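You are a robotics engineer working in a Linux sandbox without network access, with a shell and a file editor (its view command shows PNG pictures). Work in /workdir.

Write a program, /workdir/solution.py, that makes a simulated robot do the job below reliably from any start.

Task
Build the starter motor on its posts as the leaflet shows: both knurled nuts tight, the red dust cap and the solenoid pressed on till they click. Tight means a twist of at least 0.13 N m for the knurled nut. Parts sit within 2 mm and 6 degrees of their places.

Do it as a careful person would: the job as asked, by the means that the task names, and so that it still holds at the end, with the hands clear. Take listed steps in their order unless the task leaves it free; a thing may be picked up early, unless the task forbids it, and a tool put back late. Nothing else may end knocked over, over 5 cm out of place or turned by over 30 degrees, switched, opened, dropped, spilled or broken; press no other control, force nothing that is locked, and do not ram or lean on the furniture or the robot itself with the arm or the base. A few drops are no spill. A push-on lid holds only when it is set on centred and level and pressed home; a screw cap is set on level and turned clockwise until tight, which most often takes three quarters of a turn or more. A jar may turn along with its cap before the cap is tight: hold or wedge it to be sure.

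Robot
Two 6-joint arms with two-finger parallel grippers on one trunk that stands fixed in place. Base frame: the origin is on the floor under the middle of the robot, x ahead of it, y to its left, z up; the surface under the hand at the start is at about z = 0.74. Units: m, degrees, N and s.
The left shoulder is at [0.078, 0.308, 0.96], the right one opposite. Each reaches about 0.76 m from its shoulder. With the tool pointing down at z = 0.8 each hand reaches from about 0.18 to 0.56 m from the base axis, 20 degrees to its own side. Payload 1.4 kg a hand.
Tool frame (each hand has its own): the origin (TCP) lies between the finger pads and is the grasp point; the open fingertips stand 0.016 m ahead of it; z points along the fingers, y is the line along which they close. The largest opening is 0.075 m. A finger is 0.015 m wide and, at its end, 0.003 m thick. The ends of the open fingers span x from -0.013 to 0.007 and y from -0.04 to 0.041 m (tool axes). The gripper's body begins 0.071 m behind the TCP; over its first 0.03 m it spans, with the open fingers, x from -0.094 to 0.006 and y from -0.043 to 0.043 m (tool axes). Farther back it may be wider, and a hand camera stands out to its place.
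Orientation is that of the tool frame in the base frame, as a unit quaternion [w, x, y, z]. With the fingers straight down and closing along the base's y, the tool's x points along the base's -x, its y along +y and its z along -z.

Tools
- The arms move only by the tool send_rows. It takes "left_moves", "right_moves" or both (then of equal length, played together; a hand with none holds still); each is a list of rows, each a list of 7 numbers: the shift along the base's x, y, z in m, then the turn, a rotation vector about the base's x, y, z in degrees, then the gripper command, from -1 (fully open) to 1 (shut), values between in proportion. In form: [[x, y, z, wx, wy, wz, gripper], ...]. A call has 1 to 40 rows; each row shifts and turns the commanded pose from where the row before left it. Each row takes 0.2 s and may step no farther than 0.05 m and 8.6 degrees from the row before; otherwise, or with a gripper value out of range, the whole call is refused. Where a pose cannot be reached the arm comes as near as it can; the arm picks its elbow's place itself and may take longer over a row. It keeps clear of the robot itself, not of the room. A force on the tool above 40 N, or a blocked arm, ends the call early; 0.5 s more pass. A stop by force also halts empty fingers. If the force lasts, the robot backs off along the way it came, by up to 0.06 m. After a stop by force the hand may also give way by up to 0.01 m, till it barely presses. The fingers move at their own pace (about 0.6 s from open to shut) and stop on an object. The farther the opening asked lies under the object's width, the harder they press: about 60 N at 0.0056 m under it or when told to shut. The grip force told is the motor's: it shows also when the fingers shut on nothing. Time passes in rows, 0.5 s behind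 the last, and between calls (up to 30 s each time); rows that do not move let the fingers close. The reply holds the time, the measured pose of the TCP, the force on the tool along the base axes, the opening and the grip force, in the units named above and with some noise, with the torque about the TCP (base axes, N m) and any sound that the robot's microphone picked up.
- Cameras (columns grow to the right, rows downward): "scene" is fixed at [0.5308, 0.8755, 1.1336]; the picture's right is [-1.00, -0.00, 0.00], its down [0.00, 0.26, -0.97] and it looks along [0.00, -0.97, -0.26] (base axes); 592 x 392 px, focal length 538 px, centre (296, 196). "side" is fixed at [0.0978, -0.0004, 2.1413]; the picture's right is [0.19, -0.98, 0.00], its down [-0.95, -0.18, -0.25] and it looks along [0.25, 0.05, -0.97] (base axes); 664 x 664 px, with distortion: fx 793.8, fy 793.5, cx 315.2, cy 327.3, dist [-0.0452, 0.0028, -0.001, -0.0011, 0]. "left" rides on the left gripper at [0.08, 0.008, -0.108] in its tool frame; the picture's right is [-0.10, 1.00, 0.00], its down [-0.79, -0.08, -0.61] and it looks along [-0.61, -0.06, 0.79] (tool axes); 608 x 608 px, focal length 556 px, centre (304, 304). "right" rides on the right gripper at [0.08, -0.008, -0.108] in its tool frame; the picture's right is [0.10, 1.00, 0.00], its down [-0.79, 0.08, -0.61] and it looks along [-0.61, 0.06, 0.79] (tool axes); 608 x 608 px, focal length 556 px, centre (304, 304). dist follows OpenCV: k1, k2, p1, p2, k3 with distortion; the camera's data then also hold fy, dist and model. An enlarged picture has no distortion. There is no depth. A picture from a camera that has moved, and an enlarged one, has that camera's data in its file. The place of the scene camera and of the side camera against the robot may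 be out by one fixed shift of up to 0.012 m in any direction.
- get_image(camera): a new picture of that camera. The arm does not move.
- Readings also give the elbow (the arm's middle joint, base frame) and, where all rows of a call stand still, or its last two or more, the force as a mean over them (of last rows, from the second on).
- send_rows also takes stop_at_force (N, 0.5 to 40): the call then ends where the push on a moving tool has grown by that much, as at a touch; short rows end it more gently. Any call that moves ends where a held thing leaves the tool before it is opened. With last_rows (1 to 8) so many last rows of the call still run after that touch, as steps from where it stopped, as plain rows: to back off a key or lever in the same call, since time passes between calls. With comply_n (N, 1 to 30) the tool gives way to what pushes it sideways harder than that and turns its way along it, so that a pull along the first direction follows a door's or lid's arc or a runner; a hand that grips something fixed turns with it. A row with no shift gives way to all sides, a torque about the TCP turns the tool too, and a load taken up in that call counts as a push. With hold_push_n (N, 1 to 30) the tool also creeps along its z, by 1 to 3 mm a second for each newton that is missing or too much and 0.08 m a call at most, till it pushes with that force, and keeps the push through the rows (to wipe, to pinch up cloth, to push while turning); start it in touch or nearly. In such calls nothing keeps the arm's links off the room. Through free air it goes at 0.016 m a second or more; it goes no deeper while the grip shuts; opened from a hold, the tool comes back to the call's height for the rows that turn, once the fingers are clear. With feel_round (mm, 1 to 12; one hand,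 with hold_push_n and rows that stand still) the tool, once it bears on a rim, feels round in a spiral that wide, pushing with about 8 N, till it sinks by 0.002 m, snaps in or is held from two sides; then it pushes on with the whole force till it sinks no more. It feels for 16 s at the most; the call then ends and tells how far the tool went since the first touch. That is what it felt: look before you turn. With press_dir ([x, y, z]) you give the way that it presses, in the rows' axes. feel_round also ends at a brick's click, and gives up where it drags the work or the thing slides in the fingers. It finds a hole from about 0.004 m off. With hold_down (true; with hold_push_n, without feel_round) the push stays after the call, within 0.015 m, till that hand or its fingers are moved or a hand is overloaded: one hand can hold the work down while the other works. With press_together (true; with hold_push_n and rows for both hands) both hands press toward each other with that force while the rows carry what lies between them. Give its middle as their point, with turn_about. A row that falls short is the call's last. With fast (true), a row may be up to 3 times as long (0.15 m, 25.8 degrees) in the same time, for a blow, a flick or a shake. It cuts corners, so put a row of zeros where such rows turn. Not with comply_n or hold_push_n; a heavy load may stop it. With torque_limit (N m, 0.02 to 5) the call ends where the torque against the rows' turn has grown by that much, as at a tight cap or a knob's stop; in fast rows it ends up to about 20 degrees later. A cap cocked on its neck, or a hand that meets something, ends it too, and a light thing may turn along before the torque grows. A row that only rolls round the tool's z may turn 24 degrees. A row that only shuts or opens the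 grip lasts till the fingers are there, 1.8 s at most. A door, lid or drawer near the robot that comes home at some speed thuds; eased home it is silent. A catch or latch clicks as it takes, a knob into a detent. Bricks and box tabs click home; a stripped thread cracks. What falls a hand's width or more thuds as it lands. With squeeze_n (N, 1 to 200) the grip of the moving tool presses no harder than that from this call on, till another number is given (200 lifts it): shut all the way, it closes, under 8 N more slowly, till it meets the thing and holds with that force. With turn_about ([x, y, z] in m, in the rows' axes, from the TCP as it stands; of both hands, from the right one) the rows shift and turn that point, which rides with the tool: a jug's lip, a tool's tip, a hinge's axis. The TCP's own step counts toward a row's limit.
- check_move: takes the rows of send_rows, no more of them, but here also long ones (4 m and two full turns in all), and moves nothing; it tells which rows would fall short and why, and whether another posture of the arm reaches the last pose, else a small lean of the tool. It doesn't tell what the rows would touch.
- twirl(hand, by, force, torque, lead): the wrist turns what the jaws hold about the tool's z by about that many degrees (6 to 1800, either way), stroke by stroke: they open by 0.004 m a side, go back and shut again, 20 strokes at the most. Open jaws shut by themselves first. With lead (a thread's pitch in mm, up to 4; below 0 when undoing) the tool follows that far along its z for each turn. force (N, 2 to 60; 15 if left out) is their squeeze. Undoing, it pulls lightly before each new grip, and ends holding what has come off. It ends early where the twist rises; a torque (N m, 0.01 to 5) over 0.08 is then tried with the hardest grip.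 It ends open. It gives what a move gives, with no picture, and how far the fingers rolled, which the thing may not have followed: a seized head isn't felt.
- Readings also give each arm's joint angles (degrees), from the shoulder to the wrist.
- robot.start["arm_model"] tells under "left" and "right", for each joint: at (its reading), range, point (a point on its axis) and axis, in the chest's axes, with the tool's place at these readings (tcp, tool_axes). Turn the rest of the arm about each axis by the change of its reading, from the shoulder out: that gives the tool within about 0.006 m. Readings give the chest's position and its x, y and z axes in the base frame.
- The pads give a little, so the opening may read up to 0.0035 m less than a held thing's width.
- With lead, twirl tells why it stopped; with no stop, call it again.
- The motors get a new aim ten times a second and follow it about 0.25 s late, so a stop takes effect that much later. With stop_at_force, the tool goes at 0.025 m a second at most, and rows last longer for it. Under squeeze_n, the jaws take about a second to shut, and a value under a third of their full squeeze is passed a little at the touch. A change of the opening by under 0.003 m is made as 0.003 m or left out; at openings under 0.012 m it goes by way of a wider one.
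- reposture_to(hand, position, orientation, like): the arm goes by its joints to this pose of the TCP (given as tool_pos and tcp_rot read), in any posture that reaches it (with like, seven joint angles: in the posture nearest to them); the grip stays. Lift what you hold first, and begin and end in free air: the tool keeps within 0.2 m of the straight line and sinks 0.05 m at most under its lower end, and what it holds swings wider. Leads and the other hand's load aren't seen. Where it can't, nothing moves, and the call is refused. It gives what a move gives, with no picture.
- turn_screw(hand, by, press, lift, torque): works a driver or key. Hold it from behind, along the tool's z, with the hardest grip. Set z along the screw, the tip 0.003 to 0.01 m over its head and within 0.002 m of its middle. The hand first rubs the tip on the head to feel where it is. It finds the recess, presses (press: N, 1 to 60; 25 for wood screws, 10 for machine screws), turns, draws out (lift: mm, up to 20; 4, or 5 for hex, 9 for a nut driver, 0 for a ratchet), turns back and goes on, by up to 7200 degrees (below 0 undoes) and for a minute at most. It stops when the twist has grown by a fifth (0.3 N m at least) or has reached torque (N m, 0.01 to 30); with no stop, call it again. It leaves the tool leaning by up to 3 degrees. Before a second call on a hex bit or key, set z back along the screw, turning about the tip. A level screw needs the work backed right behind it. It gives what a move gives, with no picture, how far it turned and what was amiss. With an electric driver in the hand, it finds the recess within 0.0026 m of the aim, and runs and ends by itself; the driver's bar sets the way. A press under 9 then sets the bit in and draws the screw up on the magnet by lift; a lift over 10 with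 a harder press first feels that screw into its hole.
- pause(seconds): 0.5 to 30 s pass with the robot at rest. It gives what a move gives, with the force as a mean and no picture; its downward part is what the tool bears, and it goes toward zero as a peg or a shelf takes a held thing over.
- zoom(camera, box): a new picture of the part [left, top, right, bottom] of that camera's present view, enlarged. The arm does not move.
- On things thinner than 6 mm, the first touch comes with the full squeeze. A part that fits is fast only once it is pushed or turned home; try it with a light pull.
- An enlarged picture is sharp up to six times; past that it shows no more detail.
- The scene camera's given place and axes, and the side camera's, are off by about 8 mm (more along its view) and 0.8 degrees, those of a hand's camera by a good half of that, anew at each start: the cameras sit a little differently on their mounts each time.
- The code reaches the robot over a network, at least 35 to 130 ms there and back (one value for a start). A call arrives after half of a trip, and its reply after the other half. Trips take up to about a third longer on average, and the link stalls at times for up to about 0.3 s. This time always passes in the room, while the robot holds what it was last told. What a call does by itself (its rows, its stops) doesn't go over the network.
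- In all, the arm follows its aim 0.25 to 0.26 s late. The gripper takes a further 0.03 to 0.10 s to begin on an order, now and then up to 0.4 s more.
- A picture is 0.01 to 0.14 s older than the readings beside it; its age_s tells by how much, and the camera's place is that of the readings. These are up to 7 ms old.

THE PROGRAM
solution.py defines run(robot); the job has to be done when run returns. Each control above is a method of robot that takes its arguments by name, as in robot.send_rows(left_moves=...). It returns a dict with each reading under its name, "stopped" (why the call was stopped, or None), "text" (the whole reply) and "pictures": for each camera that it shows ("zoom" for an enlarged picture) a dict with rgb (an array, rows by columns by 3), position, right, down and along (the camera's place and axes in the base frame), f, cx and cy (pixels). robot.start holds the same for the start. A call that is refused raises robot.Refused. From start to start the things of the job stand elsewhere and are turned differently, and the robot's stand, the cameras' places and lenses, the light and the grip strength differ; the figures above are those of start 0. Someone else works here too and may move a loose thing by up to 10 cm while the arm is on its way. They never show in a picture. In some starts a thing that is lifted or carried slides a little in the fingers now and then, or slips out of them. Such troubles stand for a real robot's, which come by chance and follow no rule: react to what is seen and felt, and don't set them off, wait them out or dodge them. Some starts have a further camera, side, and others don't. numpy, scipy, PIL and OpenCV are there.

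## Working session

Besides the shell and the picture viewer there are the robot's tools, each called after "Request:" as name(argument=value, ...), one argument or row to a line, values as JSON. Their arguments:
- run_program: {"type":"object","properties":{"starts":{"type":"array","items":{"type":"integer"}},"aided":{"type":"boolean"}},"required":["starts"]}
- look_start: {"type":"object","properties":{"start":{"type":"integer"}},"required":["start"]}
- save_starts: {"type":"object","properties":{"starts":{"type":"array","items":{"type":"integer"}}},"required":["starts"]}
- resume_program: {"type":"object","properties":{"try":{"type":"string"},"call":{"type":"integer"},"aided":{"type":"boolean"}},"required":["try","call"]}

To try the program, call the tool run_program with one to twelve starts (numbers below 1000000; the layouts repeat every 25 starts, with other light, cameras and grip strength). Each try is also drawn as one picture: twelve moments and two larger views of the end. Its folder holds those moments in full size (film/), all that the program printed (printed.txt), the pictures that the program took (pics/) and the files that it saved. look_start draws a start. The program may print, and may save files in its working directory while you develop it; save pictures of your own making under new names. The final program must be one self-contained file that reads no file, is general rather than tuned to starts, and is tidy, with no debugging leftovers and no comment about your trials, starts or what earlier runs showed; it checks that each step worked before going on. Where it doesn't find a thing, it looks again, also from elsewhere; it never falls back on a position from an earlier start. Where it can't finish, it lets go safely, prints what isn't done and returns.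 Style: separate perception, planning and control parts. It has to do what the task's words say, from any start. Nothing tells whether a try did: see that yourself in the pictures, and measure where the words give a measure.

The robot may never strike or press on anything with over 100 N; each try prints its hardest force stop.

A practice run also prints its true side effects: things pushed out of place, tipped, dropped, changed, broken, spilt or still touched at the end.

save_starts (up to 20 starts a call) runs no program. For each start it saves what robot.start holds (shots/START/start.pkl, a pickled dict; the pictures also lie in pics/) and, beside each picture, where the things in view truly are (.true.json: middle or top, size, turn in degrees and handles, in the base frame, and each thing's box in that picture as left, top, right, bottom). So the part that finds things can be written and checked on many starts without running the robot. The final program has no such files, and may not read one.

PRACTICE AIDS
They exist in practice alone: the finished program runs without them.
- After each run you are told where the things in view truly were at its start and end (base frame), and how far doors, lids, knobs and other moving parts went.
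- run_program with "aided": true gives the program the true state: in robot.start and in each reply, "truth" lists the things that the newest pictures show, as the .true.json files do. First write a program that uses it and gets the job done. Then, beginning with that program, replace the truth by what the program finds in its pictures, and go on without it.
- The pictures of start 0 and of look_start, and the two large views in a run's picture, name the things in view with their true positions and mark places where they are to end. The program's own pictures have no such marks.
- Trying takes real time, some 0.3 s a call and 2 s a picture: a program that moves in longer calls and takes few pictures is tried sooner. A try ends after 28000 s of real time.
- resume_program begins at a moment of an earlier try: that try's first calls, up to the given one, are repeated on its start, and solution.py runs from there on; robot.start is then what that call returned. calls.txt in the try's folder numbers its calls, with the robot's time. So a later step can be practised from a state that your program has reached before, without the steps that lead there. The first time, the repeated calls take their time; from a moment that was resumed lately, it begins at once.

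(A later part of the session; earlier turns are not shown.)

```bash
cd /workdir; cat src/l_survey.py
```

```text
from k_sight import *

CELL = 2.5 * MM
LEAST_CREDIT, CLEAR_CREDIT = 0.3, 0.52
# Parts are looked for in this order. Those of one tier may look alike, and compete for what is seen.
TIERS = ([FRAME], [ARMATURE, CAP], [SOLENOID, RING, BRUSH_PLATE], [BRACKET, COVER, PINION], [CARRIER, PLUNGER, FORK],
         [NUT, PLANET, SPRING])
KEY_PAINTS = {kind: kind.shape.paints[:1] for kind in KINDS} | {ARMATURE: ["copper"], PINION: ["brass", "dark"], SOLENOID: ["brass", "black"]}
# Parts that look much the same when they are turned end for end about a point at some height of their axis.
TURNING_HEIGHTS = {kind: kind.height / 2 for kind in (NUT, CAP, RING)} | {PINION: 24.25 * MM}


def board_from_afar(view):
    """The middle of the board as a fixed camera shows it."""
    xs, ys = np.meshgrid(np.arange(0.1, 0.8, 0.004), np.arange(-0.45, 0.5, 0.004), indexing="ij")
    points = np.dstack([xs, ys, 0 * xs + TABLE_HEIGHT + BOARD_THICKNESS])
    pixels = view.project(points).astype(np.float32)
    top = cv2.remap(view.rgb, pixels[..., 0], pixels[..., 1], cv2.INTER_LINEAR).astype(float) + 10
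    blueness = top[..., 2] / top[..., 0] * (top[..., 1] > 55)
    blue = (blueness > min(1.25, 0.88 * np.percentile(blueness, 90))).astype(np.float32)
    cover = cv2.GaussianBlur(cv2.blur(blue, (137, 75), borderType=cv2.BORDER_CONSTANT), (0, 0), 3)
    return points.reshape(-1, 3)[cover.argmax()]


def housing_from_afar(view):
    starts, near = [], board_from_afar(view)
    for yaw in range(0, 360, 10):
        T = pose(turn(EZ, yaw), near)
        merit, shift = slide_search(HOUSING, T, view, 70, grain=1.5, most=200)
        starts.append((merit, slid(T, view, shift, apply(T, HOUSING.middle))))
    starts.sort(key=lambda start: -start[0])
    return max((fit_pose(HOUSING, T, [view], stiffness(40, (1, 1, 8)), slack=5) for _, T in starts[:4]),
               key=lambda fit: fit.score)


def coverage(view, points, bodies):
    """How well a view shows what is at some points, from 0 to 1."""
    shown = cv2.erode(open_map(view, bodies), np.ones((25, 25), np.uint8), borderValue=0)
    return look_up(shown, view, points) * np.minimum(0.45 / np.linalg.norm(points - view.eye, axis=-1), 1) ** 2


def find_table(views, world):
    """The corners of the stretch of the table on which parts can lie: from its near edge to the leaflet's foot."""
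    xs, ys = np.meshgrid(np.arange(0.05, 0.85, CELL), np.arange(-0.55, 0.55, 4 * CELL), indexing="ij")
    points = np.dstack([xs, ys, 0 * xs + world.board_top - BOARD_THICKNESS])
    shown = [look_up(open_map(view, []), view, points) for view in views]
    ground = sum(free * look_up(paint_map(view, paint), view, points) for view, free in zip(views, shown) for paint in ("board", "wood"))
    edge = xs[((ground - 0.3 * sum(shown)) / (sum(shown) + 0.1)).sum(1).cumsum().argmin(), 0]
    return np.array([(min(edge, world.board[0] - BOARD_HALF[0]) - 0.01, world.board[1] - 0.49), world.board + (0.3, 0.49)])


def find_leaflet(views, world):
    """The pose of the leaflet, which leans on its stand behind the board."""
    foot = pose(world.bench[:3, :3], [*world.board, world.board_top - BOARD_THICKNESS])
    shifts = np.array(list(itertools.product(np.arange(0.15, 0.36, 0.007), np.arange(-0.15, 0.15, 0.007), [0])))
    a, b, _, d = LEAFLET.solids[0].top
    across, up = (grid.ravel() for grid in np.meshgrid(np.linspace(-0.14, 1.14, 20), np.linspace(-0.15, 0.9, 12)))
    points = apply(foot, a + np.outer(across, b - a) + np.outer(up, d - a) + shifts[:, None])
    signs = np.where((across > 0) & (across < 1) & (up > 0), 1, -1)
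    votes = sum(look_up(open_map(view, world.motor()), view, points)
                * (look_up(cv2.dilate(paint_map(view, "white"), np.ones((5, 5), np.uint8)), view, points) - 0.5) @ signs for view in views)
    start = shifted(foot, foot[:3, :3] @ shifts[votes.argmax()])
    return fit_pose(LEAFLET, start, views, stiffness((10, 10, 1), (0.2, 1.5, 3)), world.motor(), 8, np.zeros(3)).T


class Evidence:
    """How far some views agree that each cell of a space above the table holds the key paint of a kind."""

    def __init__(self, kind, views, masks, area, table):
        self.corner = np.r_[area[0], table - 3 * CELL]
        self.size = np.r_[(area[1] - area[0]) / CELL, (2 * kind.shape.radius + BOARD_THICKNESS) / CELL + 6].astype(int)
        sums = np.zeros((*self.size[::-1], 2), np.float32)
        for view, mask in zip(views, masks):
            image = np.max([paint_map(view, paint) for paint in KEY_PAINTS[kind]], 0)
            image = cv2.blur(np.dstack([np.minimum(image, mask), mask]), (2, 2), anchor=(0, 0))
            lens = np.array([[view.f, 0, view.centre[0] - SHRINK], [0, view.f, view.centre[1] - SHRINK], [0, 0, SHRINK]])
            projection = lens @ inv(view.camera)[:3] @ pose(np.eye(3) * CELL, self.corner)
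            for k, layer in enumerate(sums):
                layer += cv2.warpPerspective(image, np.c_[projection[:, :2], projection[:, 2:] @ [k, 1]], tuple(self.size[:2].tolist()),
                                             flags=cv2.WARP_INVERSE_MAP | cv2.INTER_NEAREST)
        self.cells = np.ascontiguousarray((sums[..., 0] / (sums[..., 1] + 100)).T)

    def at(self, middles, offsets):
        """For each of some middles the mean evidence at some offsets from it."""
        cells = ((middles[:, None] - self.corner + offsets) / CELL + 0.5).astype(np.int32)
        return self.cells.take(np.ravel_multi_index(cells.T, self.size, mode="clip")).mean(0)

    def spots(self, world, reach):
        """Places on the table within some reach of which there is something, but for those behind the leaflet's foot."""
        found = cv2.dilate((self.cells[:, :, 3:].max(2) > 0.45).astype(np.uint8), np.ones((2 * int(reach / CELL) + 1,) * 2, np.uint8))
        spots = np.argwhere(found) * CELL + self.corner[:2]
        x, y, _ = apply(inv(world.leaflet), np.c_[spots, spots[:, 0]]).T
        return spots[(x < 0) | (np.abs(y) > 0.215)]


def attitudes(kind):
    """The ways in which a part can rest on level ground, but for turns that hardly show."""
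    turns = range(0, kind.period, 15) if kind in (FORK, BRACKET, BRUSH_PLATE) else [0]
    ways = [turn(EZ, a) @ turn(EY, tilt) for tilt in ([0] if kind.flips else [0, 180]) for a in turns]
    if kind.lying_tilt:
        ways += [turn(EZ, a) @ turn(EY, kind.lying_tilt) for a in range(0, 180 if kind.flips else 360, 10 if kind.height > 50 * MM else 20)]
    return ways


def rest_heights(world, shape, R, spots):
    """The height of a shape's middle when it is let down, turned by R, on the table, and on the board at some spots."""
    axes = world.bench[:3, :3]
    points = (shape.skin - shape.middle) @ R.T @ axes
    points = points[np.argsort(points[:, 2])]
    points = points[points[:, 2] < points[0, 2] + BOARD_THICKNESS + 3 * MM]
    points = points[np.sort(np.unique(np.floor(points[:, :2] / (4 * MM)) @ [1, 999], return_index=True)[1])]
    local = (spots - world.board) @ axes[:2, :2]
    over = np.ones((len(spots), len(points)), bool)
    for k in (0, 1):
        places, rows = np.unique(np.round(local[:, k] / MM), return_inverse=True)
        over &= (np.abs(places[:, None] * MM + points[:, k]) < BOARD_HALF[k] - MM)[rows]
    return world.board_top - BOARD_THICKNESS - points[0, 2], over.any(1) * (world.board_top - points[over.argmax(1), 2])


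def resting_places(world, kind, spots):
    """Attitudes of a part, each with the places of its middle at which it could rest so: level, or off the board's edge."""
    local = (spots - world.board) @ world.bench[:2, :2]
    for R in attitudes(kind):
        table, board = rest_heights(world, kind.shape, R, spots)
        yield R, np.c_[spots, np.maximum(table, board)][world.on_board(spots, 5 * MM) | (board < table + 4 * MM)]
        for axis, side in itertools.product((0, 1), (-1, 1)):
            outward, beyond = world.bench[:3, axis] * side, local[:, axis] * side - BOARD_HALF[axis]
            within = kind.shape.radius if kind is CARRIER else 4 * MM
            near = spots[(beyond > -within) & (beyond < kind.shape.radius) & (np.abs(local[:, 1 - axis]) < BOARD_HALF[1 - axis] + 10 * MM)]
            if len(near) and (R[2, 2] > 0.9 and kind.stands or R[2, 2] < -0.9 and not kind.period or abs(R[:, 2] @ outward) > 0.3):
                for leaning in (turn(cross(EZ, outward), tilt) @ R for tilt in (13, 20, 28, 38)):
                    table, board = rest_heights(world, kind.shape, leaning, near)
                    yield leaning, np.c_[near, np.maximum(table, board)][np.abs(board - table + MM) < 3 * MM]


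@functools.lru_cache(256)
def telling_points(kind, up):
    """Points, from its middle, at which a part shows its key paint when a direction of it is up, and points round those."""
    shape = Shape([solid for solid in kind.shape.solids if getattr(solid, "paint", None) in KEY_PAINTS[kind]])
    inside, outside = shape.bulk(), shape.bulk(3.0, 6.0)
    if KEY_PAINTS[kind][0] in ("steel", "copper", "brown"):
        inside = shape.bulk(-2.0, 0.0, 600)
        inside = inside[np.isinf(kind.shape.cast(shape.middle + up, inside + np.array(up) * 3 * MM)[0])]
        outside = outside[np.argsort(np.linalg.norm(outside[:, None] - inside, axis=2).min(1))[:100]]
    return [np.random.default_rng(0).permutation(points)[:40] - kind.shape.middle for points in (inside, outside)]


def likely_places(world, kind, evidence, count, breadth):
    """Yields the places where a part would fill the evidence best, each with the ways in which it could lie there.

    A way is an attitude, places for the part's middle, and how well it would fill the evidence at each."""
    shape, ways = kind.shape, []
    for R, middles in resting_places(world, kind, evidence.spots(world, shape.radius / 3)):
        inside, outside = (points @ R.T for points in telling_points(kind, tuple(R[2].round())))
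        for some, least in ((3, 0.12), (9, 0.25)):
            middles = middles[evidence.at(middles, inside[:some]) > least]
        if len(middles):
            ways.append((R, middles, evidence.at(middles, inside) - 0.85 * evidence.at(middles, outside)))
    for _ in range(count if ways else 0):
        _, middles, merits = max(ways, key=lambda way: way[2].max())
        middle, best, here = middles[merits.argmax()], merits.max(), []
        if best < 0.06:
            return
        for R, middles, merits in ways:
            distances = np.linalg.norm(middles - middle, axis=1)
            near = (distances < 0.4 * breadth * shape.radius + 4 * MM) & (merits > 0.4 * best - 0.05)
            if near.any():
                here.append((R, middles[near], merits[near]))
            merits[distances < 0.8 * shape.radius] = -1
        yield sorted(here, key=lambda way: -way[2].max() - 0.1 * (way[0][2, 2] > 0.999))[:30 * breadth ** 2]


def way_poses(shape, R, middles):
    poses = np.tile(pose(R), (len(middles), 1, 1))
    poses[:, :3, 3] = middles - R @ shape.middle
    return poses


def likeliest_ways(shape, ways, views, occluders, count=5):
    """Those poses among some ways of lying whose edges some views bear out best, and how well they do."""
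    starts = []
    for R, middles, merits in ways:
        poses = way_poses(shape, R, middles)
        edges = [seen_edges(shape, poses[merits.argmax()], view, occluders, 80) for view in views]
        borne = sum(pose_merits(shape, poses, view, some, 1.6) for view, some in zip(views, edges))
        merits = borne / (sum(len(some[0]) for some in edges) + 20) + 0.25 * merits
        starts.append((merits.max(), poses[merits.argmax()]))
    starts.sort(key=lambda start: -start[0])
    return starts[0][0], [T for _, T in starts[:count] + [start for start in starts[count:] if start[1][2, 2] > 0.999][:2]]


def best_views(shape, T, views, masks, count=3):
    """Those views that show the most of a shape, from different sides."""
    points, middle = apply(T, shape.bulk(count=50)), apply(T, shape.middle)
    shares = np.array([look_up(mask, view, points).mean() for view, mask in zip(views, masks)])
    merits = shares ** 2 / np.sqrt([view.pixel_size(middle) for view in views])
    lines = np.array([unit(view.eye - middle) for view in views])
    chosen = []
    while len(chosen) < count and shares[merits.argmax()] > 0.3 and merits.max() > 0:
        chosen.append(merits.argmax())
        merits *= np.clip(0.5 + np.linalg.norm(lines - lines[chosen[-1]], axis=1), 0, 1)
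        merits[chosen[-1]] = 0
    return [views[k] for k in chosen]


def other_ways(kind, T):
    """Poses that differ from one only in ways that hardly show: turned about the axis, or end for end."""
    turns = spins(wrap(np.arange(0, kind.period, 12), kind.period)) if kind.period and kind is not FORK else np.eye(4)[None]
    if kind in TURNING_HEIGHTS:
        turns = np.concatenate([turns, pose(turn(EX, 180), EZ * 2 * TURNING_HEIGHTS[kind]) @ turns])
    return T @ turns


def refined(kind, T, views, occluders, prior):
    """The best fit of a part among the ways in which it may lie where it was found. The way given wins a close call."""
    if kind is FRAME:
        return fit_part(kind, T, views, prior, occluders, 1.5)
    given, *others = other_ways(kind, T)
    if len(others) > 3:
        others.sort(key=lambda T: -support(kind, fit_pose(kind.shape, T, views, prior, occluders, 0.3, most=250), views, occluders))
    fits = [fit_pose(kind.shape, T, views, prior, occluders, 1.5) for T in [given, *others[:3]]]
    return max(fits, key=lambda fit: support(kind, fit, views, occluders) * (1.03 if fit is fits[0] else 1))


def painted(kind, fit, views, occluders):
    shares = [paint_share(kind, T, [view], occluders) for view, T in zip(views, fit.seen_at)]
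    return np.average(shares, weights=fit.counts + 1e-6)


def support(kind, fit, views, occluders):
    """How much speaks for one fit of a part against others. Parts seldom lie upside down."""
    return (fit.score - 0.25) * math.sqrt(fit.count) * painted(kind, fit, views, occluders) * (1 - 0.06 * (fit.T[2, 2] < -0.7))


def credit_for(kind, fit, views, occluders):
    """How well both the edges and the colours of some views bear out a part at a fitted pose."""
    return fit.score * min(painted(kind, fit, views, occluders) / 0.7, 1) * min(fit.count / 60, 1)


def grounded(world, kind, T):
    """A fitted pose made level and set on the ground, where it is nearly so."""
    middle, axis = apply(T, kind.shape.middle), T[:3, 2]
    tilt = min((0, kind.lying_tilt, 180), key=lambda tilt: abs(tilt - angle_between(axis, EZ)))
    if abs(tilt - angle_between(axis, EZ)) < 3 + 0.04 / kind.shape.radius:
        T = turned_about(T, aligning(axis, turn(EZ, yaw_of(axis)) @ turn(EY, tilt)[:, 2]), middle)
    drop = middle[2] - np.maximum(*rest_heights(world, kind.shape, T[:3, :3], middle[None, :2]))[0]
    return shifted(T, -EZ * drop * (abs(drop) < 4 * MM))


def pierces_leaflet(world, shape, T):
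    foot, _, _, head = LEAFLET.solids[0].top
    x, y, z = (apply(inv(world.leaflet) @ T, shape.skin) - foot * [1, 0, 1]).T
    return ((x - z * head[0] / head[2] > 5 * MM) & (np.abs(y) < abs(foot[1]) - 5 * MM)).any()


def shows_paints(kind, poses, views, occluders):
    return any(least_paint_share(kind, T, views, occluders) > 0.15 for T in poses)


def candidates(world, kind, count, views, masks, area, breadth):
    """The likeliest things of a kind that some views show in an area, each with its credit as its score.

    A breadth of 2 tries many more places and ways of lying than one of 1."""
    evidence = Evidence(kind, views, masks, area, world.board_top - BOARD_THICKNESS)
    shape, occluders, prior, places, things = kind.shape, world.bodies(), stiffness((4, 4, 1), (6, 6, 15)), [], []
    for ways in likely_places(world, kind, evidence, 4 * (count + 5 * breadth), breadth):
        poses = [way_poses(shape, R, middles)[merits.argmax()] for R, middles, merits in ways[:4]]
        near = best_views(shape, poses[0], views, masks)
        if near and (breadth > 1 or shows_paints(kind, poses, near, occluders)):
            merit, starts = likeliest_ways(shape, ways, near, occluders)
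            if shows_paints(kind, poses + starts, near, occluders):
                places.append((merit, starts, near))
        if len(places) == count + 5 * breadth:
            break
    for _, starts, near in sorted(places, key=lambda place: -place[0])[:count + 2 * breadth]:
        if sum(thing.score > 0.62 for thing in things) < count + (kind in TIERS[-1]):
            fit = max((fit_pose(shape, T, near, prior, occluders, 2.5, most=200) for T in starts),
                      key=lambda fit: support(kind, fit, near, occluders))
            if credit_for(kind, fit, near, occluders) > 0.7 * LEAST_CREDIT and not pierces_leaflet(world, shape, fit.T):
                fit = refined(kind, fit.T, near, occluders, prior)
                things.append(Thing(kind, grounded(world, kind, fit.T), credit_for(kind, fit, near, occluders)))
            note("candidate", kind=kind.name, credit=round(credit_for(kind, fit, near, occluders), 2), at=apply(fit.T, kind.shape.middle) / MM, fit=fit)
    return things


def is_certain(thing, sure, views, world):
    """Whether a part that has been found needs no closer look."""
    if thing.kind is FRAME:
        occluders = world.bodies(without=thing)
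        if not label_turn(fit_pose(FRAME.shape, thing.T, views, stiffness(1, 1), occluders, 1.0), views, occluders)[2]:
            return False
    return thing.score > sure + 0.15 * (thing.T[2, 2] < -0.5 and not thing.kind.flips)


def displaced_things(world, views, area):
    """The loose parts of an area that some views show not to be in their places any more."""
    masks, things = [open_map(view, world.motor()) for view in views], []
    for thing in world.loose:
        kind, occluders = thing.kind, world.bodies(without=thing)
        near = best_views(kind.shape, thing.T, views, masks)
        if near and (area[0] < thing.middle[:2]).all() and (thing.middle[:2] < area[1]).all():
            fit = fit_pose(kind.shape, thing.T, near, stiffness((3, 3, 1), 3), occluders, 2.5, most=200)
            note("still there?", kind=kind.name, credit=round(credit_for(kind, fit, near, occluders), 2), fit=fit)
            if fit.count > 80 and credit_for(kind, fit, near, occluders) < 0.25:
                things.append(thing)
    return things


def overlap(a, b):
    """The larger share of either of two bodies that lies within the other's hull."""
    return max((p[0].hull_distance(apply(inv(p[1]) @ q[1], q[0].bulk(count=50))) < 0).mean() for p, q in ((a, b), (b, a)))


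def find_things(world, wanted, views, area, breadth):
    """Adds to the world those of some kinds of things that the views show in an area.

    Returns the kinds not found, and for each of them the likeliest thing that was turned down, if there is one."""
    wanted, hunches = list(wanted), {}
    for tier in TIERS:
        known = [body for body in world.bodies() if body[0] is not LEAFLET]
        masks = [open_map(view, known) for view in views] if set(tier) & set(wanted) else None
        found = [thing for kind in tier if kind in wanted
                 for thing in candidates(world, kind, wanted.count(kind), views, masks, area, breadth)]
        for thing in sorted(found, key=lambda thing: -thing.score):
            if thing.kind in wanted and all(overlap(thing.body, rival.body) < 0.25 for rival in world.loose):
                if thing.score > (CLEAR_CREDIT if world.is_doubted(thing) else LEAST_CREDIT):
                    wanted.remove(thing.kind)
                    world.loose.append(thing)
                else:
                    hunches.setdefault(thing.kind, thing)
    return wanted, [thing for kind, thing in hunches.items() if kind in wanted]
```

```bash
cd /workdir; cat src/mm_scout.py; cat src/g_world.py
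```

```text
from m_mover import *

CEILING = Shape([box(-300, 450, -500, 500, 100, 130, "black")])


class Scout:
    """Looks over the table from above: to calibrate the arms, and to find parts."""

    def __init__(self, job):
        self.rig, self.sight, self.mover, self.world = job.rig, job.sight, job.mover, job.world
        self.calibration, self.views, self.hand, self.table = job.calibration, [], HANDS[1], None
        self.chance = np.random.default_rng(0)

    def look_at(self, point, radius=0.0, steep=0.85):
        """Adds a view of a point, enlarged to a radius if one is given, from a side from which none has seen it yet."""
        earlier = [unit(point - view.eye) for view in self.views if view.shows(view.project(point), 60)]

        def preference(lines):
            length = np.linalg.norm(lines, axis=1)
            lines = lines / length[:, None]
            repeats = sum(np.exp(-np.square(lines - line).sum(1) / 0.2) for line in earlier)
            return 3 * np.abs(lines[:, 2] + steep) + 8 * np.abs(length - 0.38) + repeats * (1.5 if radius else 0.4)

        hands = sorted(HANDS, key=lambda hand: -SIDE[hand] * point[1] - 0.05 * (hand == self.hand))
        return any(self.go_and_look(hand, point, (0.34, 0.38, 0.42, 0.47), preference, radius) for hand in hands)

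    def go_and_look(self, hand, point, distances, preference, radius=0.0):
        """Takes a picture of a point, keeping the hands above whatever may stand on the table unseen."""
        self.world.unseen = [(CEILING, self.world.bench)]
        try:
            self.mover.park(other(hand))
            if not self.mover.look_from(hand, point[None], distances, preference, self.world.motor()):
                return False
        except Lost:
            raise
        except Stuck:
            return False
        finally:
            self.world.unseen = []
        self.hand = hand
        self.views.append(self.sight.picture(hand, point if radius else None, radius))
        return True

    def tour(self, area, count):
        """Adds views of an area, each of the stretch that has been seen the least. Yields them as they are taken."""
        xs, ys = np.meshgrid(*(np.arange(a, b, 0.02) for a, b in area.T), indexing="ij")
        cells = np.dstack([xs, ys, 0 * xs + self.world.board_top])
        tried = np.zeros(xs.shape)
        for _ in range(count):
            seen = sum(coverage(view, cells, self.world.motor()) for view in self.views) + tried
            wants = cv2.GaussianBlur(0.35 ** seen, (0, 0), 3.5, borderType=cv2.BORDER_CONSTANT)
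            wants *= (1 + 0.5 * (ys * SIDE[self.hand] > 0)) * self.chance.uniform(0.9, 1.1, xs.shape)
            point = cells.reshape(-1, 3)[wants.argmax()]
            tried += 0.5 * (np.linalg.norm(cells - point, axis=2) < 0.1)
            if self.look_at(point):
                yield self.views[-1]

    def calibrate(self, scene):
        """Learns where the hands truly are against the bench, from views of the housing and the board."""
        sight, calibration = self.sight, self.calibration
        calibration.guess_bench(housing_from_afar(scene).T)
        self.world.bench = calibration.bench()
        for hand in HANDS:
            sight.learn_fingers(hand, sight.lenses[hand])
        for hand in HANDS:
            views, found = [], 0
            for azimuth, elevation in ((-10, 55), (-60, 70), (-35, 40), (10, 70), (-70, 50), (-30, 60)):
                wanted = 0.3 * (heading(azimuth * SIDE[hand]) * math.cos(math.radians(elevation)) - EZ * math.sin(math.radians(elevation)))
                if found < 3 and self.go_and_look(hand, apply(self.world.bench, [0, -0.015, 0.07]), (0.3, 0.34),
                                                  lambda lines: np.linalg.norm(lines - wanted, axis=1) * 15):
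                    views.append(self.views[-1])
                    sight.learn_fingers(hand, views[-1])
                    found += sight.learn_housing(views[-1])
                    self.world.bench = calibration.bench()
            if found < 2:
                raise Stuck("the housing can't be made out")
            sight.balances[hand] = balance_of(views, self.world.bench)
            for view in views:
                view.balance = sight.balances[hand]
                sight.learn_board(view)

    def survey(self, kinds):
        """Looks over the whole table, calibrating on as it goes, and finds the leaflet and some kinds of parts."""
        world, sight = self.world, self.sight
        for view in self.tour(world.board + np.array([(-0.25, -0.44), (0.3, 0.44)]), 13):
            sight.learn_housing(view)
            sight.learn_board(view)
            world.bench = self.calibration.bench()
        for view in self.views:
            sight.place(view)
        world.leaflet, self.table = find_leaflet(self.views, world), find_table(self.views, world)
        self.find(kinds, self.table)

    def find(self, kinds, area):
        """Finds some kinds of parts in an area, with more views where they are missing or in doubt. Returns those not found."""
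        world, known = self.world, list(self.world.loose)
        for sure, breadth in ((0.62, 1), (0.48, 2), (0, 2)):
            kinds, hunches = find_things(world, kinds, self.views, area, breadth)
            doubtful = [thing for thing in world.loose if thing not in known and sure and not is_certain(thing, sure, self.views, world)]
            note("found", missing=[kind.name for kind in kinds], doubtful=[(thing.kind.name, round(thing.score, 2)) for thing in doubtful])
            if kinds and sure:
                list(self.tour(area, 3))
            for thing in 2 * (doubtful + hunches) if sure else ():
                self.look_at(thing.middle, thing.kind.shape.radius + 30 * MM, 0.7)
            for thing in doubtful:
                world.loose.remove(thing)
                kinds.append(thing.kind)
            known = list(world.loose)
        self.views = []
        return kinds

    def check_board(self):
        """Looks at the motor, which shows it if the board has slid with the parts that stand on it."""
        point = apply(self.world.bench, HOUSING.middle)
        if self.look_at(point):
            self.sight.motor_views([self.hand], point)

    def search(self, kind, near):
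        """Looks for a lost part, and for others that have been moved: first near a point if one is given, then all over the table."""
        self.mover.park_both()
        self.check_board()
        missing = [kind]
        areas = [] if near is None else [(np.clip(near[:2] + [[-0.14], [0.14]], *self.table), 3)]
        for area, count in areas + [(self.table, 10)]:
            list(self.tour(area - [[0.04, 0], [0, 0]], count))
            for thing in displaced_things(self.world, self.views, area):
                self.world.loose.remove(thing)
                missing.append(thing.kind)
            missing = self.find(missing, area)
            if not missing:
                return
        self.world.doubted = []
        raise Stuck(f"the {missing[0].name} can't be found")
from b_kinematics import *
from d_parts import *

ROOMY = 14 * MM
TABLE_ENDS = -0.635, 0.65
LOOSELY_SEATED = (PINION, FORK, CARRIER, PLANET, ARMATURE, PLUNGER, SPRING)
MOUNT = Shape([box(20, 140, -420, 420, 790, 870, "black")]
              + [Tube(65, 870, 1010, "black", at=(60, k * 300)) for k in (-1, 1)])


class Thing:
    """A part, where it was last seen."""

    def __init__(self, kind, T, score=1.0):
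        self.kind, self.T, self.score = kind, T, score

    @property
    def body(self):
        return self.kind.shape, self.T

    @property
    def middle(self):
        return apply(self.T, self.kind.shape.middle)


class World:
    """What is known of the work place, in the base frame."""

    def __init__(self, bench):
        self.bench = bench
        self.loose, self.built, self.leaflet, self.unseen, self.failed_tools, self.doubted = [], [], None, [], [], []
        self._shape = [], HOUSING

    @property
    def fixtures(self):
        return [(HOLDERS, self.bench), (MOUNT, np.eye(4))] + [(LEAFLET, self.leaflet)] * (self.leaflet is not None) + self.unseen

    @property
    def board(self):
        return apply(self.bench, BOARD_MIDDLE)[:2]

    @property
    def board_top(self):
        return self.bench[2, 3] + BOARD_MIDDLE[2]

    def on_board(self, points, beyond=0.0):
        return (np.abs((points[..., :2] - self.board) @ self.bench[:2, :2]) < BOARD_HALF + beyond).all(-1)

    def ground(self, points, beyond=0.0):
        return self.board_top - BOARD_THICKNESS * ~self.on_board(points, beyond)

    def on_motor(self, point):
        x, y, z = apply(inv(self.bench), point) / MM
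        return abs(x) < 65 and -85 < y < 35 and z > 25

    def doubt(self, thing):
        """Forgets a loose part. It takes a clear sight to find it in the same place again."""
        self.loose.remove(thing)
        self.doubted.append(thing)

    def is_doubted(self, thing):
        return any(some.kind is thing.kind and np.linalg.norm(some.middle - thing.middle) < 20 * MM for some in self.doubted)

    def failures_near(self, hand, tools):
        """How often a hand has failed at a pose much like each of some poses."""
        count = np.zeros(len(tools))
        for failed in (tool for side, tool in self.failed_tools if side == hand):
            alike = np.einsum("nij,ij->n", tools[:, :3, :3], failed[:3, :3]) > 2.8
            count += alike & (np.linalg.norm(tools[:, :3, 3] - failed[:3, 3], axis=1) < 0.025)
        return count

    def slide_board(self, bench):
        """Moves the board, with all that stands on it, so that the bench comes to a new pose."""
        change = bench @ inv(self.bench)
        for thing in self.loose:
            if self.on_board(thing.middle):
                thing.T = change @ thing.T
        self.bench = bench

    def motor(self, without=None):
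        return [(HOUSING, self.bench)] + [(thing.kind.shape, self.bench @ thing.T) for thing in self.built if thing is not without]

    def built_part(self, kind):
        return next(thing for thing in self.built if thing.kind is kind)

    def count_built(self, kind):
        return sum(thing.kind is kind for thing in self.built)

    def move_built(self, thing, T):
        """Gives a part of the motor a new pose in the bench frame. The carrier takes its planets along."""
        for rider in self.built:
            if thing.kind is CARRIER and rider.kind is PLANET:
                rider.T = T @ inv(thing.T) @ rider.T
        thing.T = T

    @property
    def carrier_turn(self):
        return yaw_of(self.built_part(CARRIER).T[:3, 0])

    def turn_carrier(self, to):
        """Books the carrier and its planets as turned by an angle from their places."""
        for thing, step in zip(self.built, STEPS):
            if step.kind in (CARRIER, PLANET):
                thing.T = pose(turn(EZ, to)) @ seat_pose(step)

    def drift(self, step, height):
        """How far the base of a step has taken the step's axis sideways, at a height (mm)."""
        if step.base is None:
            return np.zeros(3)
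        ideal = seat_pose(*steps_of(step.base))
        point = np.r_[step.seat[:2], height] * MM
        return self.bench[:3, :3] @ (apply(self.built_part(step.base).T @ inv(ideal), point) - point) * [1, 1, 0]

    def seat(self, step):
        return shifted(self.bench @ seat_pose(step), self.drift(step, step.seat[2]) * step.gates[-1].on_base)

    def leaning(self, step, seat):
        """A seat's pose, tipped as its step's part is when the hand brings it."""
        axis = cross(seat[:3, 3] - self.bench[:3, 3], EZ)
        return turned_about(seat, turn(axis, step.lean), seat[:3, 3]) if step.lean else seat

    def motor_shape(self, without=None):
        """The housing and what is built on it, less the parts that sit loosely, as one shape in the bench frame."""
        firm = [thing for thing in self.built if thing.kind not in LOOSELY_SEATED and thing is not without]
        key = [thing.T.tobytes() for thing in firm]
        if self._shape[0] != key:
            solids = [solid.placed(upright(thing.T, thing.kind.shape.middle)) for thing in firm for solid in thing.kind.shape.solids]
            self._shape = key, Shape(HOUSING.solids + solids, slot=SLOT)
        return self._shape[1]

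    def bodies(self, without=None):
        return self.motor(without) + [thing.body for thing in self.loose if thing is not without] + self.fixtures

    def obstacles(self, without=None):
        return Obstacles(self.bodies(without), self.board_top)


def box_distance(*sides):
    outside = np.sqrt(sum(np.maximum(side, 0) ** 2 for side in sides))
    return outside + np.minimum(functools.reduce(np.maximum, sides), 0)


def gripper_distance(points, shut, opened):
    """Distance of points (tool frame) from the gripper, with all that its fingers sweep between two openings."""
    x, y, z = points[..., 0] / MM, np.abs(points[..., 1]) / MM, points[..., 2] / MM
    front, back, thick = (np.interp(z, FINGER_SECTIONS[::-1, 0], FINGER_SECTIONS[::-1, k]) for k in (1, 2, 3))
    inner, outer = shut / MM / 2 - y, y - opened / MM / 2
    finger = np.minimum(box_distance(np.maximum(x - front, 0.75 * (back - x)), np.maximum(inner, outer - thick), np.abs(z + 27.5) - 43.5),
                        box_distance(np.abs(x + 80) - 15, np.maximum(inner, outer - 23), np.abs(z + 63) - 8.5))
    body = box_distance(np.abs(x + 44) - 51, y - 46, np.abs(z + 82.5) - 17.5)
    motor = box_distance(np.hypot(x + 44, y) - 31, np.abs(z + 150) - 55)
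    camera = np.minimum(box_distance(np.hypot(x - 87, z + 122) - 17, y - 22),
                        box_distance(np.abs(x - 30) - 50, y - 12, np.abs(z + 125) - 7))
    sway = 0.028 * np.clip(5 - z, 0, 150)
    return (np.minimum(np.minimum(finger, body), np.minimum(motor, camera)) - sway) * MM


def finger_rims():
    """Points along the edges of the end of a finger, its pad at y = 0."""
    z = np.array([16, 13.5, 11, 8, 5.5, 1, -4, -9, -14.5, -25, -36, -54.5, -71])
    front, back, thick = (np.interp(z, FINGER_SECTIONS[::-1, 0], FINGER_SECTIONS[::-1, k]) for k in (1, 2, 3))
    return np.vstack([np.c_[x, y, z] for x in (front, back) for y in (0 * z, thick)] + [[0, 0, 16], [0, 2.7, 16]]) * MM


FINGER_RIMS = finger_rims()
BODY_CORNERS = np.array([(x, k * y, z) for k in (-1, 0, 1) for x, y, z in (
    (7, 46, -65), (-95, 46, -65), (-95, 46, -100), (89, 22, -105), (104, 22, -120), (85, 22, -139), (-44, 31, -200),
    (-75, 0, -200), (-13, 0, -200))]) * MM


def gripper_points(widths):
    """Corners and edges of the gripper at several openings, (n, m, 3)."""
    finger = FINGER_RIMS + np.multiply.outer(widths / 2, EY)[:, None]
    return np.concatenate([finger, finger * [1, -1, 1], np.broadcast_to(BODY_CORNERS, (len(widths), *BODY_CORNERS.shape))], 1)


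def transformed(poses, points):
    return points @ poses[:, :3, :3].transpose(0, 2, 1) + poses[:, None, :3, 3]


def localized(poses, points):
    return (points - poses[:, None, :3, 3]) @ poses[:, :3, :3]


# The robot keeps these balls (x, y, z, radius in the tool frame) away from its trunk and its other arm.
HAND_BALLS = np.array([(x, k * y, z, r) for k in (-1, 1) for x, y, z, r in (
    (-62, 43, -73, 55), (-7, 37, -62, 51), (3, 27, 16, 36), (95, 10, -130, 27), (-45, 0, -150, 48))]) * MM
WRIST_REACH = 0.118
# These cover the wrist's motors, in the frame of the link that the hand hinges on, and the end of the forearm.
WRIST_BALLS = np.array([(-52, 0, 0, 34), (-69, 0, 0, 37), (-66, 0, -26, 38), (0, -12, -74, 42), (0, 12, -74, 42)]) * MM
FOREARM_BALLS = np.array([(0, 0, -55, 42), (0, 0, -110, 42)]) * MM


def wrist_balls(hand, tools):
    """Centres (n, m, 3) and radii of balls that cover an arm's wrist when its hand is at some poses."""
    q, hinges = solve_joints(hand, tools)[0], transformed(tools, WRIST_IN_TOOL[None])
    link, forearm = (ARM_STANDS[hand][:3, :3] @ Rotation.from_euler("ZY", np.c_[-SIDE[hand] * q[:, 0], pitch], degrees=True).as_matrix()
                     for pitch in (q[:, 1:4].sum(1), q[:, 1:3].sum(1) - FOREARM_BEND))
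    offsets = [WRIST_BALLS[:, :3] @ link.transpose(0, 2, 1),
               FOREARM_BALLS[:, :3] @ forearm.transpose(0, 2, 1) - WRIST_LINK * link[:, None, :, 2]]
    return hinges + np.concatenate(offsets, 1), np.r_[WRIST_BALLS[:, 3], FOREARM_BALLS[:, 3]]


def wall_gap(world, tools):
    """How far a hand and its wrist stay within the ends of the table, where a wall or shelves may stand."""
    balls = np.vstack([HAND_BALLS, [*WRIST_IN_TOOL, WRIST_REACH]])
    along = transformed(inv(world.bench) @ tools, balls[:, :3])[..., 1]
    return (np.minimum(along - TABLE_ENDS[0], TABLE_ENDS[1] - along) - balls[:, 3]).min(1)


def ground_clearance(world, tools, opened):
    """How far a hand stays from the table, the board and the walls."""
    opened, room = np.broadcast_to(opened, len(tools)), np.zeros(len(tools))
    for rows in np.array_split(np.arange(len(tools)), len(tools) // 500 + 1):
        points = transformed(tools[rows], gripper_points(opened[rows]))
        room[rows] = np.minimum((points[..., 2] - world.ground(points, 4 * MM)).min(1), wall_gap(world, tools[rows]))
    return room


class Obstacles:
    """Bodies, each a (shape, pose), that a hand has to keep clear of, and the height of the floor under them."""

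    def __init__(self, bodies, floor=0.0):
        self.bodies, self.floor = bodies, floor
        self.middles = np.array([apply(T, shape.middle) for shape, T in bodies])
        self.sizes = np.array([shape.radius for shape, _ in bodies])
        self.points = np.vstack([apply(T, shape.patches()[0]) for shape, T in bodies])
        self.radii = np.concatenate([shape.patches()[1] for shape, _ in bodies])
        self.owners = np.repeat(np.arange(len(bodies)), [len(shape.patches()[1]) for shape, _ in bodies])

    def clearance(self, tools, shut, opened, load=None, enough=ROOMY):
        """For each tool pose the least distance from the bodies, up to enough. load: shape and pose of what is held."""
        shut, opened = (np.broadcast_to(w, len(tools)) for w in (shut, opened))
        if len(tools) > 150:
            return np.concatenate([self.clearance(tools[k:k + 150], shut[k:k + 150], opened[k:k + 150], load, enough)
                                   for k in range(0, len(tools), 150)])

        def distance(points, rows=slice(None)):
            local = localized(tools[rows], points)
            d = gripper_distance(local, shut[rows, None], opened[rows, None])
            return d if load is None else np.minimum(d, load[0].hull_distance(apply(inv(load[1]), local)))

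        near = np.flatnonzero((distance(self.middles) < self.sizes + enough).any(0)[self.owners])
        rough = distance(self.points[near, 0])
        least = rough.min(1, initial=enough)
        rows, columns = np.nonzero((rough - self.radii[near] < least[:, None]) & (least[:, None] > -MM))
        fine = distance(self.points[near[columns]], rows).min(1)
        np.minimum.at(least, rows, fine)
        close = (fine < 4 * MM) & (least[rows] > -MM)
        rows, owners = rows[close], self.owners[near[columns[close]]]
        for owner in set(owners.tolist()):
            (shape, T), some = self.bodies[owner], np.unique(rows[owners == owner])
            rims = transformed(inv(T) @ tools[some], gripper_points(opened[some]))
            least[some] = np.minimum(least[some], shape.distance(rims.reshape(-1, 3)).reshape(len(some), -1).min(1))
        return least

    def tree(self):
        return KDTree(self.points.reshape(-1, 3), balanced_tree=False)

    def wrist_clearance(self, hand, tools):
        centres, radii = wrist_balls(hand, tools)
        distances = self.tree.query(centres, distance_upper_bound=0.08)[0]
        return (np.minimum(distances, centres[..., 2] - self.floor) - radii).min(1)


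def trunk_gap(hand, tools):
    x, y, z = transformed(inv(ARM_STANDS[hand]) @ tools, HAND_BALLS[:, :3]).T
    return (box_distance(x - 0.139, np.abs(y) - 0.42, z - 0.87).T - HAND_BALLS[:, 3]).min(1)


def arm_balls(hand, q):
    """Centres and radii of balls that cover an arm."""
    tool, joints, axes = arm_chain(hand, q)
    links = np.vstack([np.linspace(joints[1], joints[2], 4), np.linspace(joints[2], joints[3], 5)[1:], joints[4]])
    links = np.vstack([links, joints[4] + SIDE[hand] * axes[4] * 0.045])
    return np.vstack([links, apply(tool, HAND_BALLS[:, :3])]), np.r_[np.full(len(links), 0.062), HAND_BALLS[:, 3]]


def ball_gap(a, b):
    return (np.linalg.norm(a[0][:, None] - b[0], axis=2) - a[1][:, None] - b[1]).min()
```

```bash
cd /workdir; cat src/p_job.py; cat scratch/replay.py; cat scratch/t_94.py; cat scratch/t_sv.py
```

```text
from o_insertion import *

ATTEMPTS, SEARCHES = 20, 6
SEAT_SIGHTS = (0, 0.7), (50, 0.55), (-40, 0.85), (-50, 0.5), (30, 0.8)


class Job:
    """Builds the motor step by step, and tries again where something goes wrong."""

    def __init__(self, robot):
        self.robot = robot
        self.calibration = Calibration(robot.start)
        self.world = World(self.calibration.bench())
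        self.rig = Rig(robot, self.calibration)
        self.sight = Sight(robot, self.rig, self.calibration, self.world)
        self.mover = Mover(self.rig, self.calibration, self.world)
        self.scout = Scout(self)
        self.last_seen, self.nuts_tight = {}, False
        self.seat_sights = itertools.cycle(SEAT_SIGHTS)

    def holder(self):
        return next((hand for hand in HANDS if self.rig.arms[hand].load), None)

    def way_to_fetch(self, step):
        """The first move for the handiest loose part of a step's kind, or else for another that is in its way."""
        world = self.world
        things = [thing for thing in world.loose if thing.kind is step.kind]
        things = [thing for thing in things if world.on_motor(thing.middle)] or things
        plans = [next_transfer(Site(Setting(world, thing), thing.T), step) for thing in things]
        transfer = min(plans, key=lambda plan: plan[1])[0]
        for thing in things:
            if transfer is None and not world.on_motor(thing.middle) and thing.score > CLEAR_CREDIT:
                transfer = awkward_move(world, thing, step)
        if transfer is None:
            world.doubt(things[0])
            raise Lost(step.kind, things[0].middle, "can't be gripped where it seems to lie")
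        return transfer

    def plan(self, step, direct):
        """The next move toward doing a step. Unless it may be direct, a held part is set down first."""
        if hand := self.holder():
            here = InHand(self.world, hand, self.rig.arms[hand].load)
            transfer = (here.setting.thing.kind is step.kind and next_transfer(here, step, direct)[0]) or way_down(here)
            if transfer is None:
                raise Stuck(f"there is no way to set the {here.setting.thing.kind.name} down")
        else:
            transfer = self.way_to_fetch(step)
        note("==", kind=transfer.target.thing.kind.name, hand=transfer.hand, cost=round(transfer.cost, 1), tilt=transfer.target.grips.tilt[transfer.give.index], lift=transfer.give.lift, direct=bool(transfer.target.step))
        return transfer

    def perform(self, skill):
        """Runs a skill. The pose of the hand at which one has failed is shunned from then on."""
        try:
            return skill.run()
        except Stuck:
            self.world.failed_tools.append((skill.hand, skill.planned))
            raise

    def look_at_seat(self, step):
        """Views of a step's seat from both hands, each time from other places."""
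        kind, views, (aside, steepness) = step.kind, [], next(self.seat_sights)
        points = apply(self.world.seat(step), np.array([heading(a) * kind.shape.girth * 0.8 + EZ * kind.height for a in range(0, 360, 45)]))
        for hand in HANDS:
            def preference(lines):
                length = np.linalg.norm(lines, axis=1)
                return 4 * length + np.abs(lines[:, 2] / length + steepness) + lines @ heading(SIDE[hand] * (90 + aside)) / length

            self.mover.park(other(hand))
            if self.mover.look_from(hand, points, (0.2, 0.25, 0.31), preference, self.world.motor()):
                views += self.sight.seat_views([hand], step)
        return views

    def check_seat(self, step, views):
        """Books a part as built if the views show it on its seat, and as loose if they show it near there."""
        world, kind, seat = self.world, step.kind, self.world.seat(step)
        if kind is NUT:
            seat = shifted(seat, EZ * (NutInsertion.THREAD - step.seat[2]) * MM)
        self.last_seen[kind] = seat[:3, 3]
        for again in (False, True):
            views = self.look_at_seat(step) if again or not views else views
            fit = self.sight.measure_seated(kind, seat, views)
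            seen = any(view.anchored for view in views) and fit.score > 0.45 + 0.1 * (kind is PLANET) and credit_for(kind, fit, views, world.motor()) > 0.25
            note("after", views, [(kind.shape, fit.seen_at), (world.motor_shape(), [world.bench] * 2)], fit=fit, moved=motion_between(seat, fit.T, seat[:3, 3]), anchors=np.array([v.anchor_score for v in views]), paint=round(painted(kind, fit, views, world.motor()), 2))
            if seen and is_seated(kind, fit.T, seat):
                world.built.append(Thing(kind, inv(world.bench) @ (fit.T if kind in LOOSELY_SEATED else seat)))
                if kind is PLANET:
                    world.turn_carrier(wrap(yaw_of(world.built[-1].middle), CARRIER.period))
                return True
        if seen:
            world.loose.append(Thing(kind, fit.T))
        return False

    def recover(self, trouble):
        """Takes both hands back into free air after a trouble."""
        note("TROUBLE", trouble=trouble)
        print(f"Trying again, since {trouble}.")
        if isinstance(trouble, Lost):
            self.last_seen[trouble.kind] = trouble.where
        try:
            for hand, arm in self.rig.arms.items():
                if arm.grip > 0.99 and not arm.load:
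                    self.rig.let_go(hand, arm.width + 10 * MM)
                self.mover.back_out(hand)
            if isinstance(trouble, NoWay):
                with contextlib.suppress(NoWay):
                    self.mover.park_both()
        except Stuck as further:
            self.recover(further)

    def is_missing(self, kind):
        known = self.world.built + self.world.loose + [arm.load for arm in self.rig.arms.values() if arm.load]
        return sum(thing.kind is kind for thing in known) < sum(step.kind is kind for step in STEPS)

    def find_again(self, step):
        """Looks for a lost part. Tells whether it has turned up on its seat."""
        where = self.last_seen.get(step.kind)
        if where is not None and np.linalg.norm((where - self.world.seat(step)[:3, 3])[:2]) < 0.03 and self.check_seat(step, []):
            return True
        if self.is_missing(step.kind):
            self.scout.search(step.kind, where)
        return False

    def build(self, step):
        """Puts a part on its seat, by way of the board where it has to be gripped anew."""
        kind, world, failures, searches = step.kind, self.world, 0, 0
        world.failed_tools = []
        for _ in range(ATTEMPTS):
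            searches += self.is_missing(kind)
            if searches > SEARCHES:
                break
            try:
                for lost in [lost for lost in self.last_seen if lost is not kind and self.is_missing(lost)]:
                    self.scout.search(lost, self.last_seen.pop(lost))
                if self.is_missing(kind) and self.find_again(step):
                    return
                transfer = self.plan(step, direct=failures < 2)
                if not self.holder():
                    failures = 0
                    self.perform(Picking(self, transfer))
                if transfer.target.step is None:
                    self.perform(SettingDown(self, transfer))
                elif self.check_seat(step, self.perform(INSERTIONS.get(kind, Insertion)(self, transfer))):
                    return
            except Stuck as trouble:
                failures += 1 + isinstance(trouble, BadGrip)
                self.recover(trouble)
        raise Stuck(f"the {kind.name} could not be put in its place")

    def set_carrier(self):
        """Turns the carrier back to its place, where putting on the planets has moved it."""
        for attempt in range(7):
            try:
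                self.sight.measure_planets(self.look_at_seat(*steps_of(CARRIER)))
                if abs(self.world.carrier_turn) < 3.5 + 0.3 * attempt:
                    return
                self.perform(Nudging(self))
            except Stuck as trouble:
                self.recover(trouble)
        if abs(self.world.carrier_turn) > 6:
            raise Stuck("the planet carrier could not be turned to its place")

    def tighten(self):
        """Runs both nuts down before either is pulled tight, so that the bracket stays level."""
        far, near = zip(steps_of(NUT), [thing for thing in self.world.built if thing.kind is NUT])
        for (step, nut), tight in ((far, False), (near, True), (far, True)):
            self.world.failed_tools = []
            for _ in range(8):
                try:
                    self.perform(Tightening(self, step, nut, tight))
                    break
                except Stuck as trouble:
                    self.recover(trouble)
            else:
                raise Stuck("a nut could not be tightened")
        self.nuts_tight = True

    def prepare(self):
        self.scout.calibrate(view_of(self.robot.start["pictures"]["scene"]))
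        self.scout.survey([step.kind for step in STEPS])

    def assemble(self):
        for step in STEPS[len(self.world.built):]:
            self.build(step)
            if step is steps_of(PLANET)[-1]:
                self.set_carrier()
            if step is steps_of(NUT)[-1]:
                self.tighten()

    def stand_clear(self):
        """Sets down whatever is still held, and parks both hands."""
        for _ in range(4):
            try:
                if hand := self.holder():
                    transfer = way_down(InHand(self.world, hand, self.rig.arms[hand].load))
                    if transfer:
                        self.perform(SettingDown(self, transfer))
                self.mover.park_both()
                return
            except Stuck as trouble:
                self.recover(trouble)

    def left_to_do(self):
        return [f"fit the {step.kind.name}" for step in STEPS[len(self.world.built):]] + ["tighten the nuts"] * (not self.nuts_tight)


def run(robot):
    job = Job(robot)
    try:
        job.prepare()
        job.assemble()
    except Stuck as trouble:
        print(f"Stopped, since {trouble}. Not done: {', '.join(job.left_to_do())}.")
    else:
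        print("The starter motor is built.")
    job.stand_clear()
"""views of a clean run, posed by the calibration of a dev run on the same start"""
import sys; sys.path.insert(0,'/workdir/dev')
import os; os.chdir('/workdir/scratch')
from devjob import *
def clean_views(run,job,numbers=None):
    d='/workdir/runs/'+run; cal=job.calibration; out={}
    calls=[l.split() for l in open(d+'/calls.txt')]
    for f in sorted(glob.glob(d+'/pics/*.png')):
        n=int(os.path.basename(f).split('_')[0])
        if n==0 or (numbers and n not in numbers): continue
        j=json.load(open(f[:-4]+'.json')); cam=camera_pose(j); best=None
        for h in HANDS:
            if 'zoom' not in f and h not in f: continue
            keep=dict(ARM_STANDS); ARM_STANDS.update({k:AS_READ for k in HANDS})
            q,m=solve_joints(h,cam@inv(cal.given_mounts[h])); ARM_STANDS.update(keep)
            if best is None or m[0]>best[2]: best=h,q[0],m[0]
        h,q,_=best
        if 'zoom' in f and numbers and isinstance(numbers,dict) and numbers[n]:
            h=numbers[n]; keep=dict(ARM_STANDS); ARM_STANDS.update({k:AS_READ for k in HANDS}); q=solve_joints(h,cam@inv(cal.given_mounts[h]))[0][0]; ARM_STANDS.update(keep)
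        p=Posture(h,q,0); v=View(cv2.imread(f)[:,:,::-1].copy(),j['f'],(j['cx'],j['cy']),cal.camera(p)); v.posture=p; v.hands=[]; v.balance=job.sight.balances[h]; job.sight.place(v); out[n]=v
    return out

class Dummy:
    Refused=Exception
def replayed(run,upto=None,quiet=True):
    """job after calibration and survey tour, from a clean run's pictures; returns job and all later views (numbered)"""
    s=int(run.split('start')[1]); r=Dummy(); r.start=pickle.load(open(f'/workdir/shots/{s}/start.pkl','rb'))
    job=DevJob(r); sight,cal,w=job.sight,job.calibration,job.world
    if quiet: devnote.HOOK[0]=lambda *a,**k:None
    else: devnote.HOOK[0]=lambda tag,*a,**k:print('  ',tag,{x:(y.scores if x=='fit' else np.r_[y[:3]/MM,np.degrees(y[3:])] if x=='moved' else y) for x,y in k.items()})
    cal.guess_bench(housing_from_afar(view_of(r.start['pictures']['scene'])).T); w.bench=cal.bench()
    for h in HANDS: sight.learn_fingers(h,sight.lenses[h])
    fs=[f for f in sorted(glob.glob(f'/workdir/runs/{run}/pics/*.png')) if '/000_' not in f]; last=[None]
    def load(f):
        j=json.load(open(f[:-4]+'.json')); cam=camera_pose(j); opts=[]; keep=dict(ARM_STANDS); ARM_STANDS.update({k:AS_READ for k in HANDS})
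        for h in HANDS:
            if 'zoom' in f or h in f: q,m=solve_joints(h,cam@inv(cal.given_mounts[h])); opts.append((min(m[0],5)+0.1*(h==last[0]),h,q[0]))
        ARM_STANDS.update(keep); _,h,q=max(opts,key=lambda o:o[0]); last[0]=h
        p=Posture(h,q,0); v=View(cv2.imread(f)[:,:,::-1].copy(),j['f'],(j['cx'],j['cy']),cal.camera(p)); v.posture=p; v.hands=[]; v.balance=sight.balances.get(h); v.n=int(os.path.basename(f)[:f.rfind('_')-f.rfind('/')-1]); sight.place(v); return v
    V=[]
    for h in HANDS:
        vs=[]; found=0
        while found<3 and len(vs)<6:
            v=load(fs.pop(0)); vs.append(v); sight.learn_fingers(h,v); found+=sight.learn_housing(v); w.bench=cal.bench()
        sight.balances[h]=balance_of(vs,w.bench)
        for v in vs: v.balance=sight.balances[h]; sight.learn_board(v)
        V+=vs
    for _ in range(13):
        v=load(fs.pop(0)); V.append(v); sight.learn_housing(v); sight.learn_board(v); w.bench=cal.bench()
    for v in V: sight.place(v)
    w.leaflet,job.scout.table=find_leaflet(V,w),find_table(V,w)
    return job,V,[load(f) for f in fs[:upto]]
def listing(w): return ', '.join('%s %.2f %s t%.0f'%(t.kind.name,t.score,(t.middle/MM).round().astype(int),angle_between(t.T[:3,2],EZ)) for t in w.loose)
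from replay import *
job,V,R=replayed('052_start94',0); w=job.world
print(job.sight.balances,(w.bench[:3,3]/MM),'board',w.board,'leaflet',w.leaflet[:3,3],yaw_of(w.leaflet[:3,0]),job.scout.table)
k,h=find_things(w,[s.kind for s in STEPS],V,job.scout.table,1); print([x.name for x in k],listing(w))
for f in open('surveys.txt').read().split():
    j=restore('/workdir/runs/'+f); print(f[4:12],'%.2f %.2f'%tuple(b[2] for b in j.sight.balances.values()),(j.world.leaflet[:2,3]-j.world.board).round(3)*1000,end='; ')
from t_f50 import *
import glob
for f in sys.argv[1:]:
    job,w,V=prep(f); area=job.saved['area']; kinds=list(job.saved['kinds']); known=list(w.loose); t0=time.time()
    if len(sys.argv)>3: devnote.HOOK[0]=lambda *a,**k:None
    for sure,b in ((0.62,1),(0,2)):
        kinds,h=find_things(w,kinds,V,area,b)
        d=[t for t in w.loose if t not in known and sure and not is_certain(t,sure,V,w)]
        print(f,b,'missing',[k.name for k in kinds],'doubt',[(t.kind.name,round(float(t.score),2)) for t in d],'hunch',[(t.kind.name,(t.middle/MM).round()) for t in h],'%.0fs'%(time.time()-t0),flush=True)
        if b==2: print('    ',[(t.kind.name,(t.middle/MM).round(),round(float(t.score),2)) for t in w.loose if t not in known])
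        for t in d: w.loose.remove(t); kinds.append(t.kind)
        known=list(w.loose)
```

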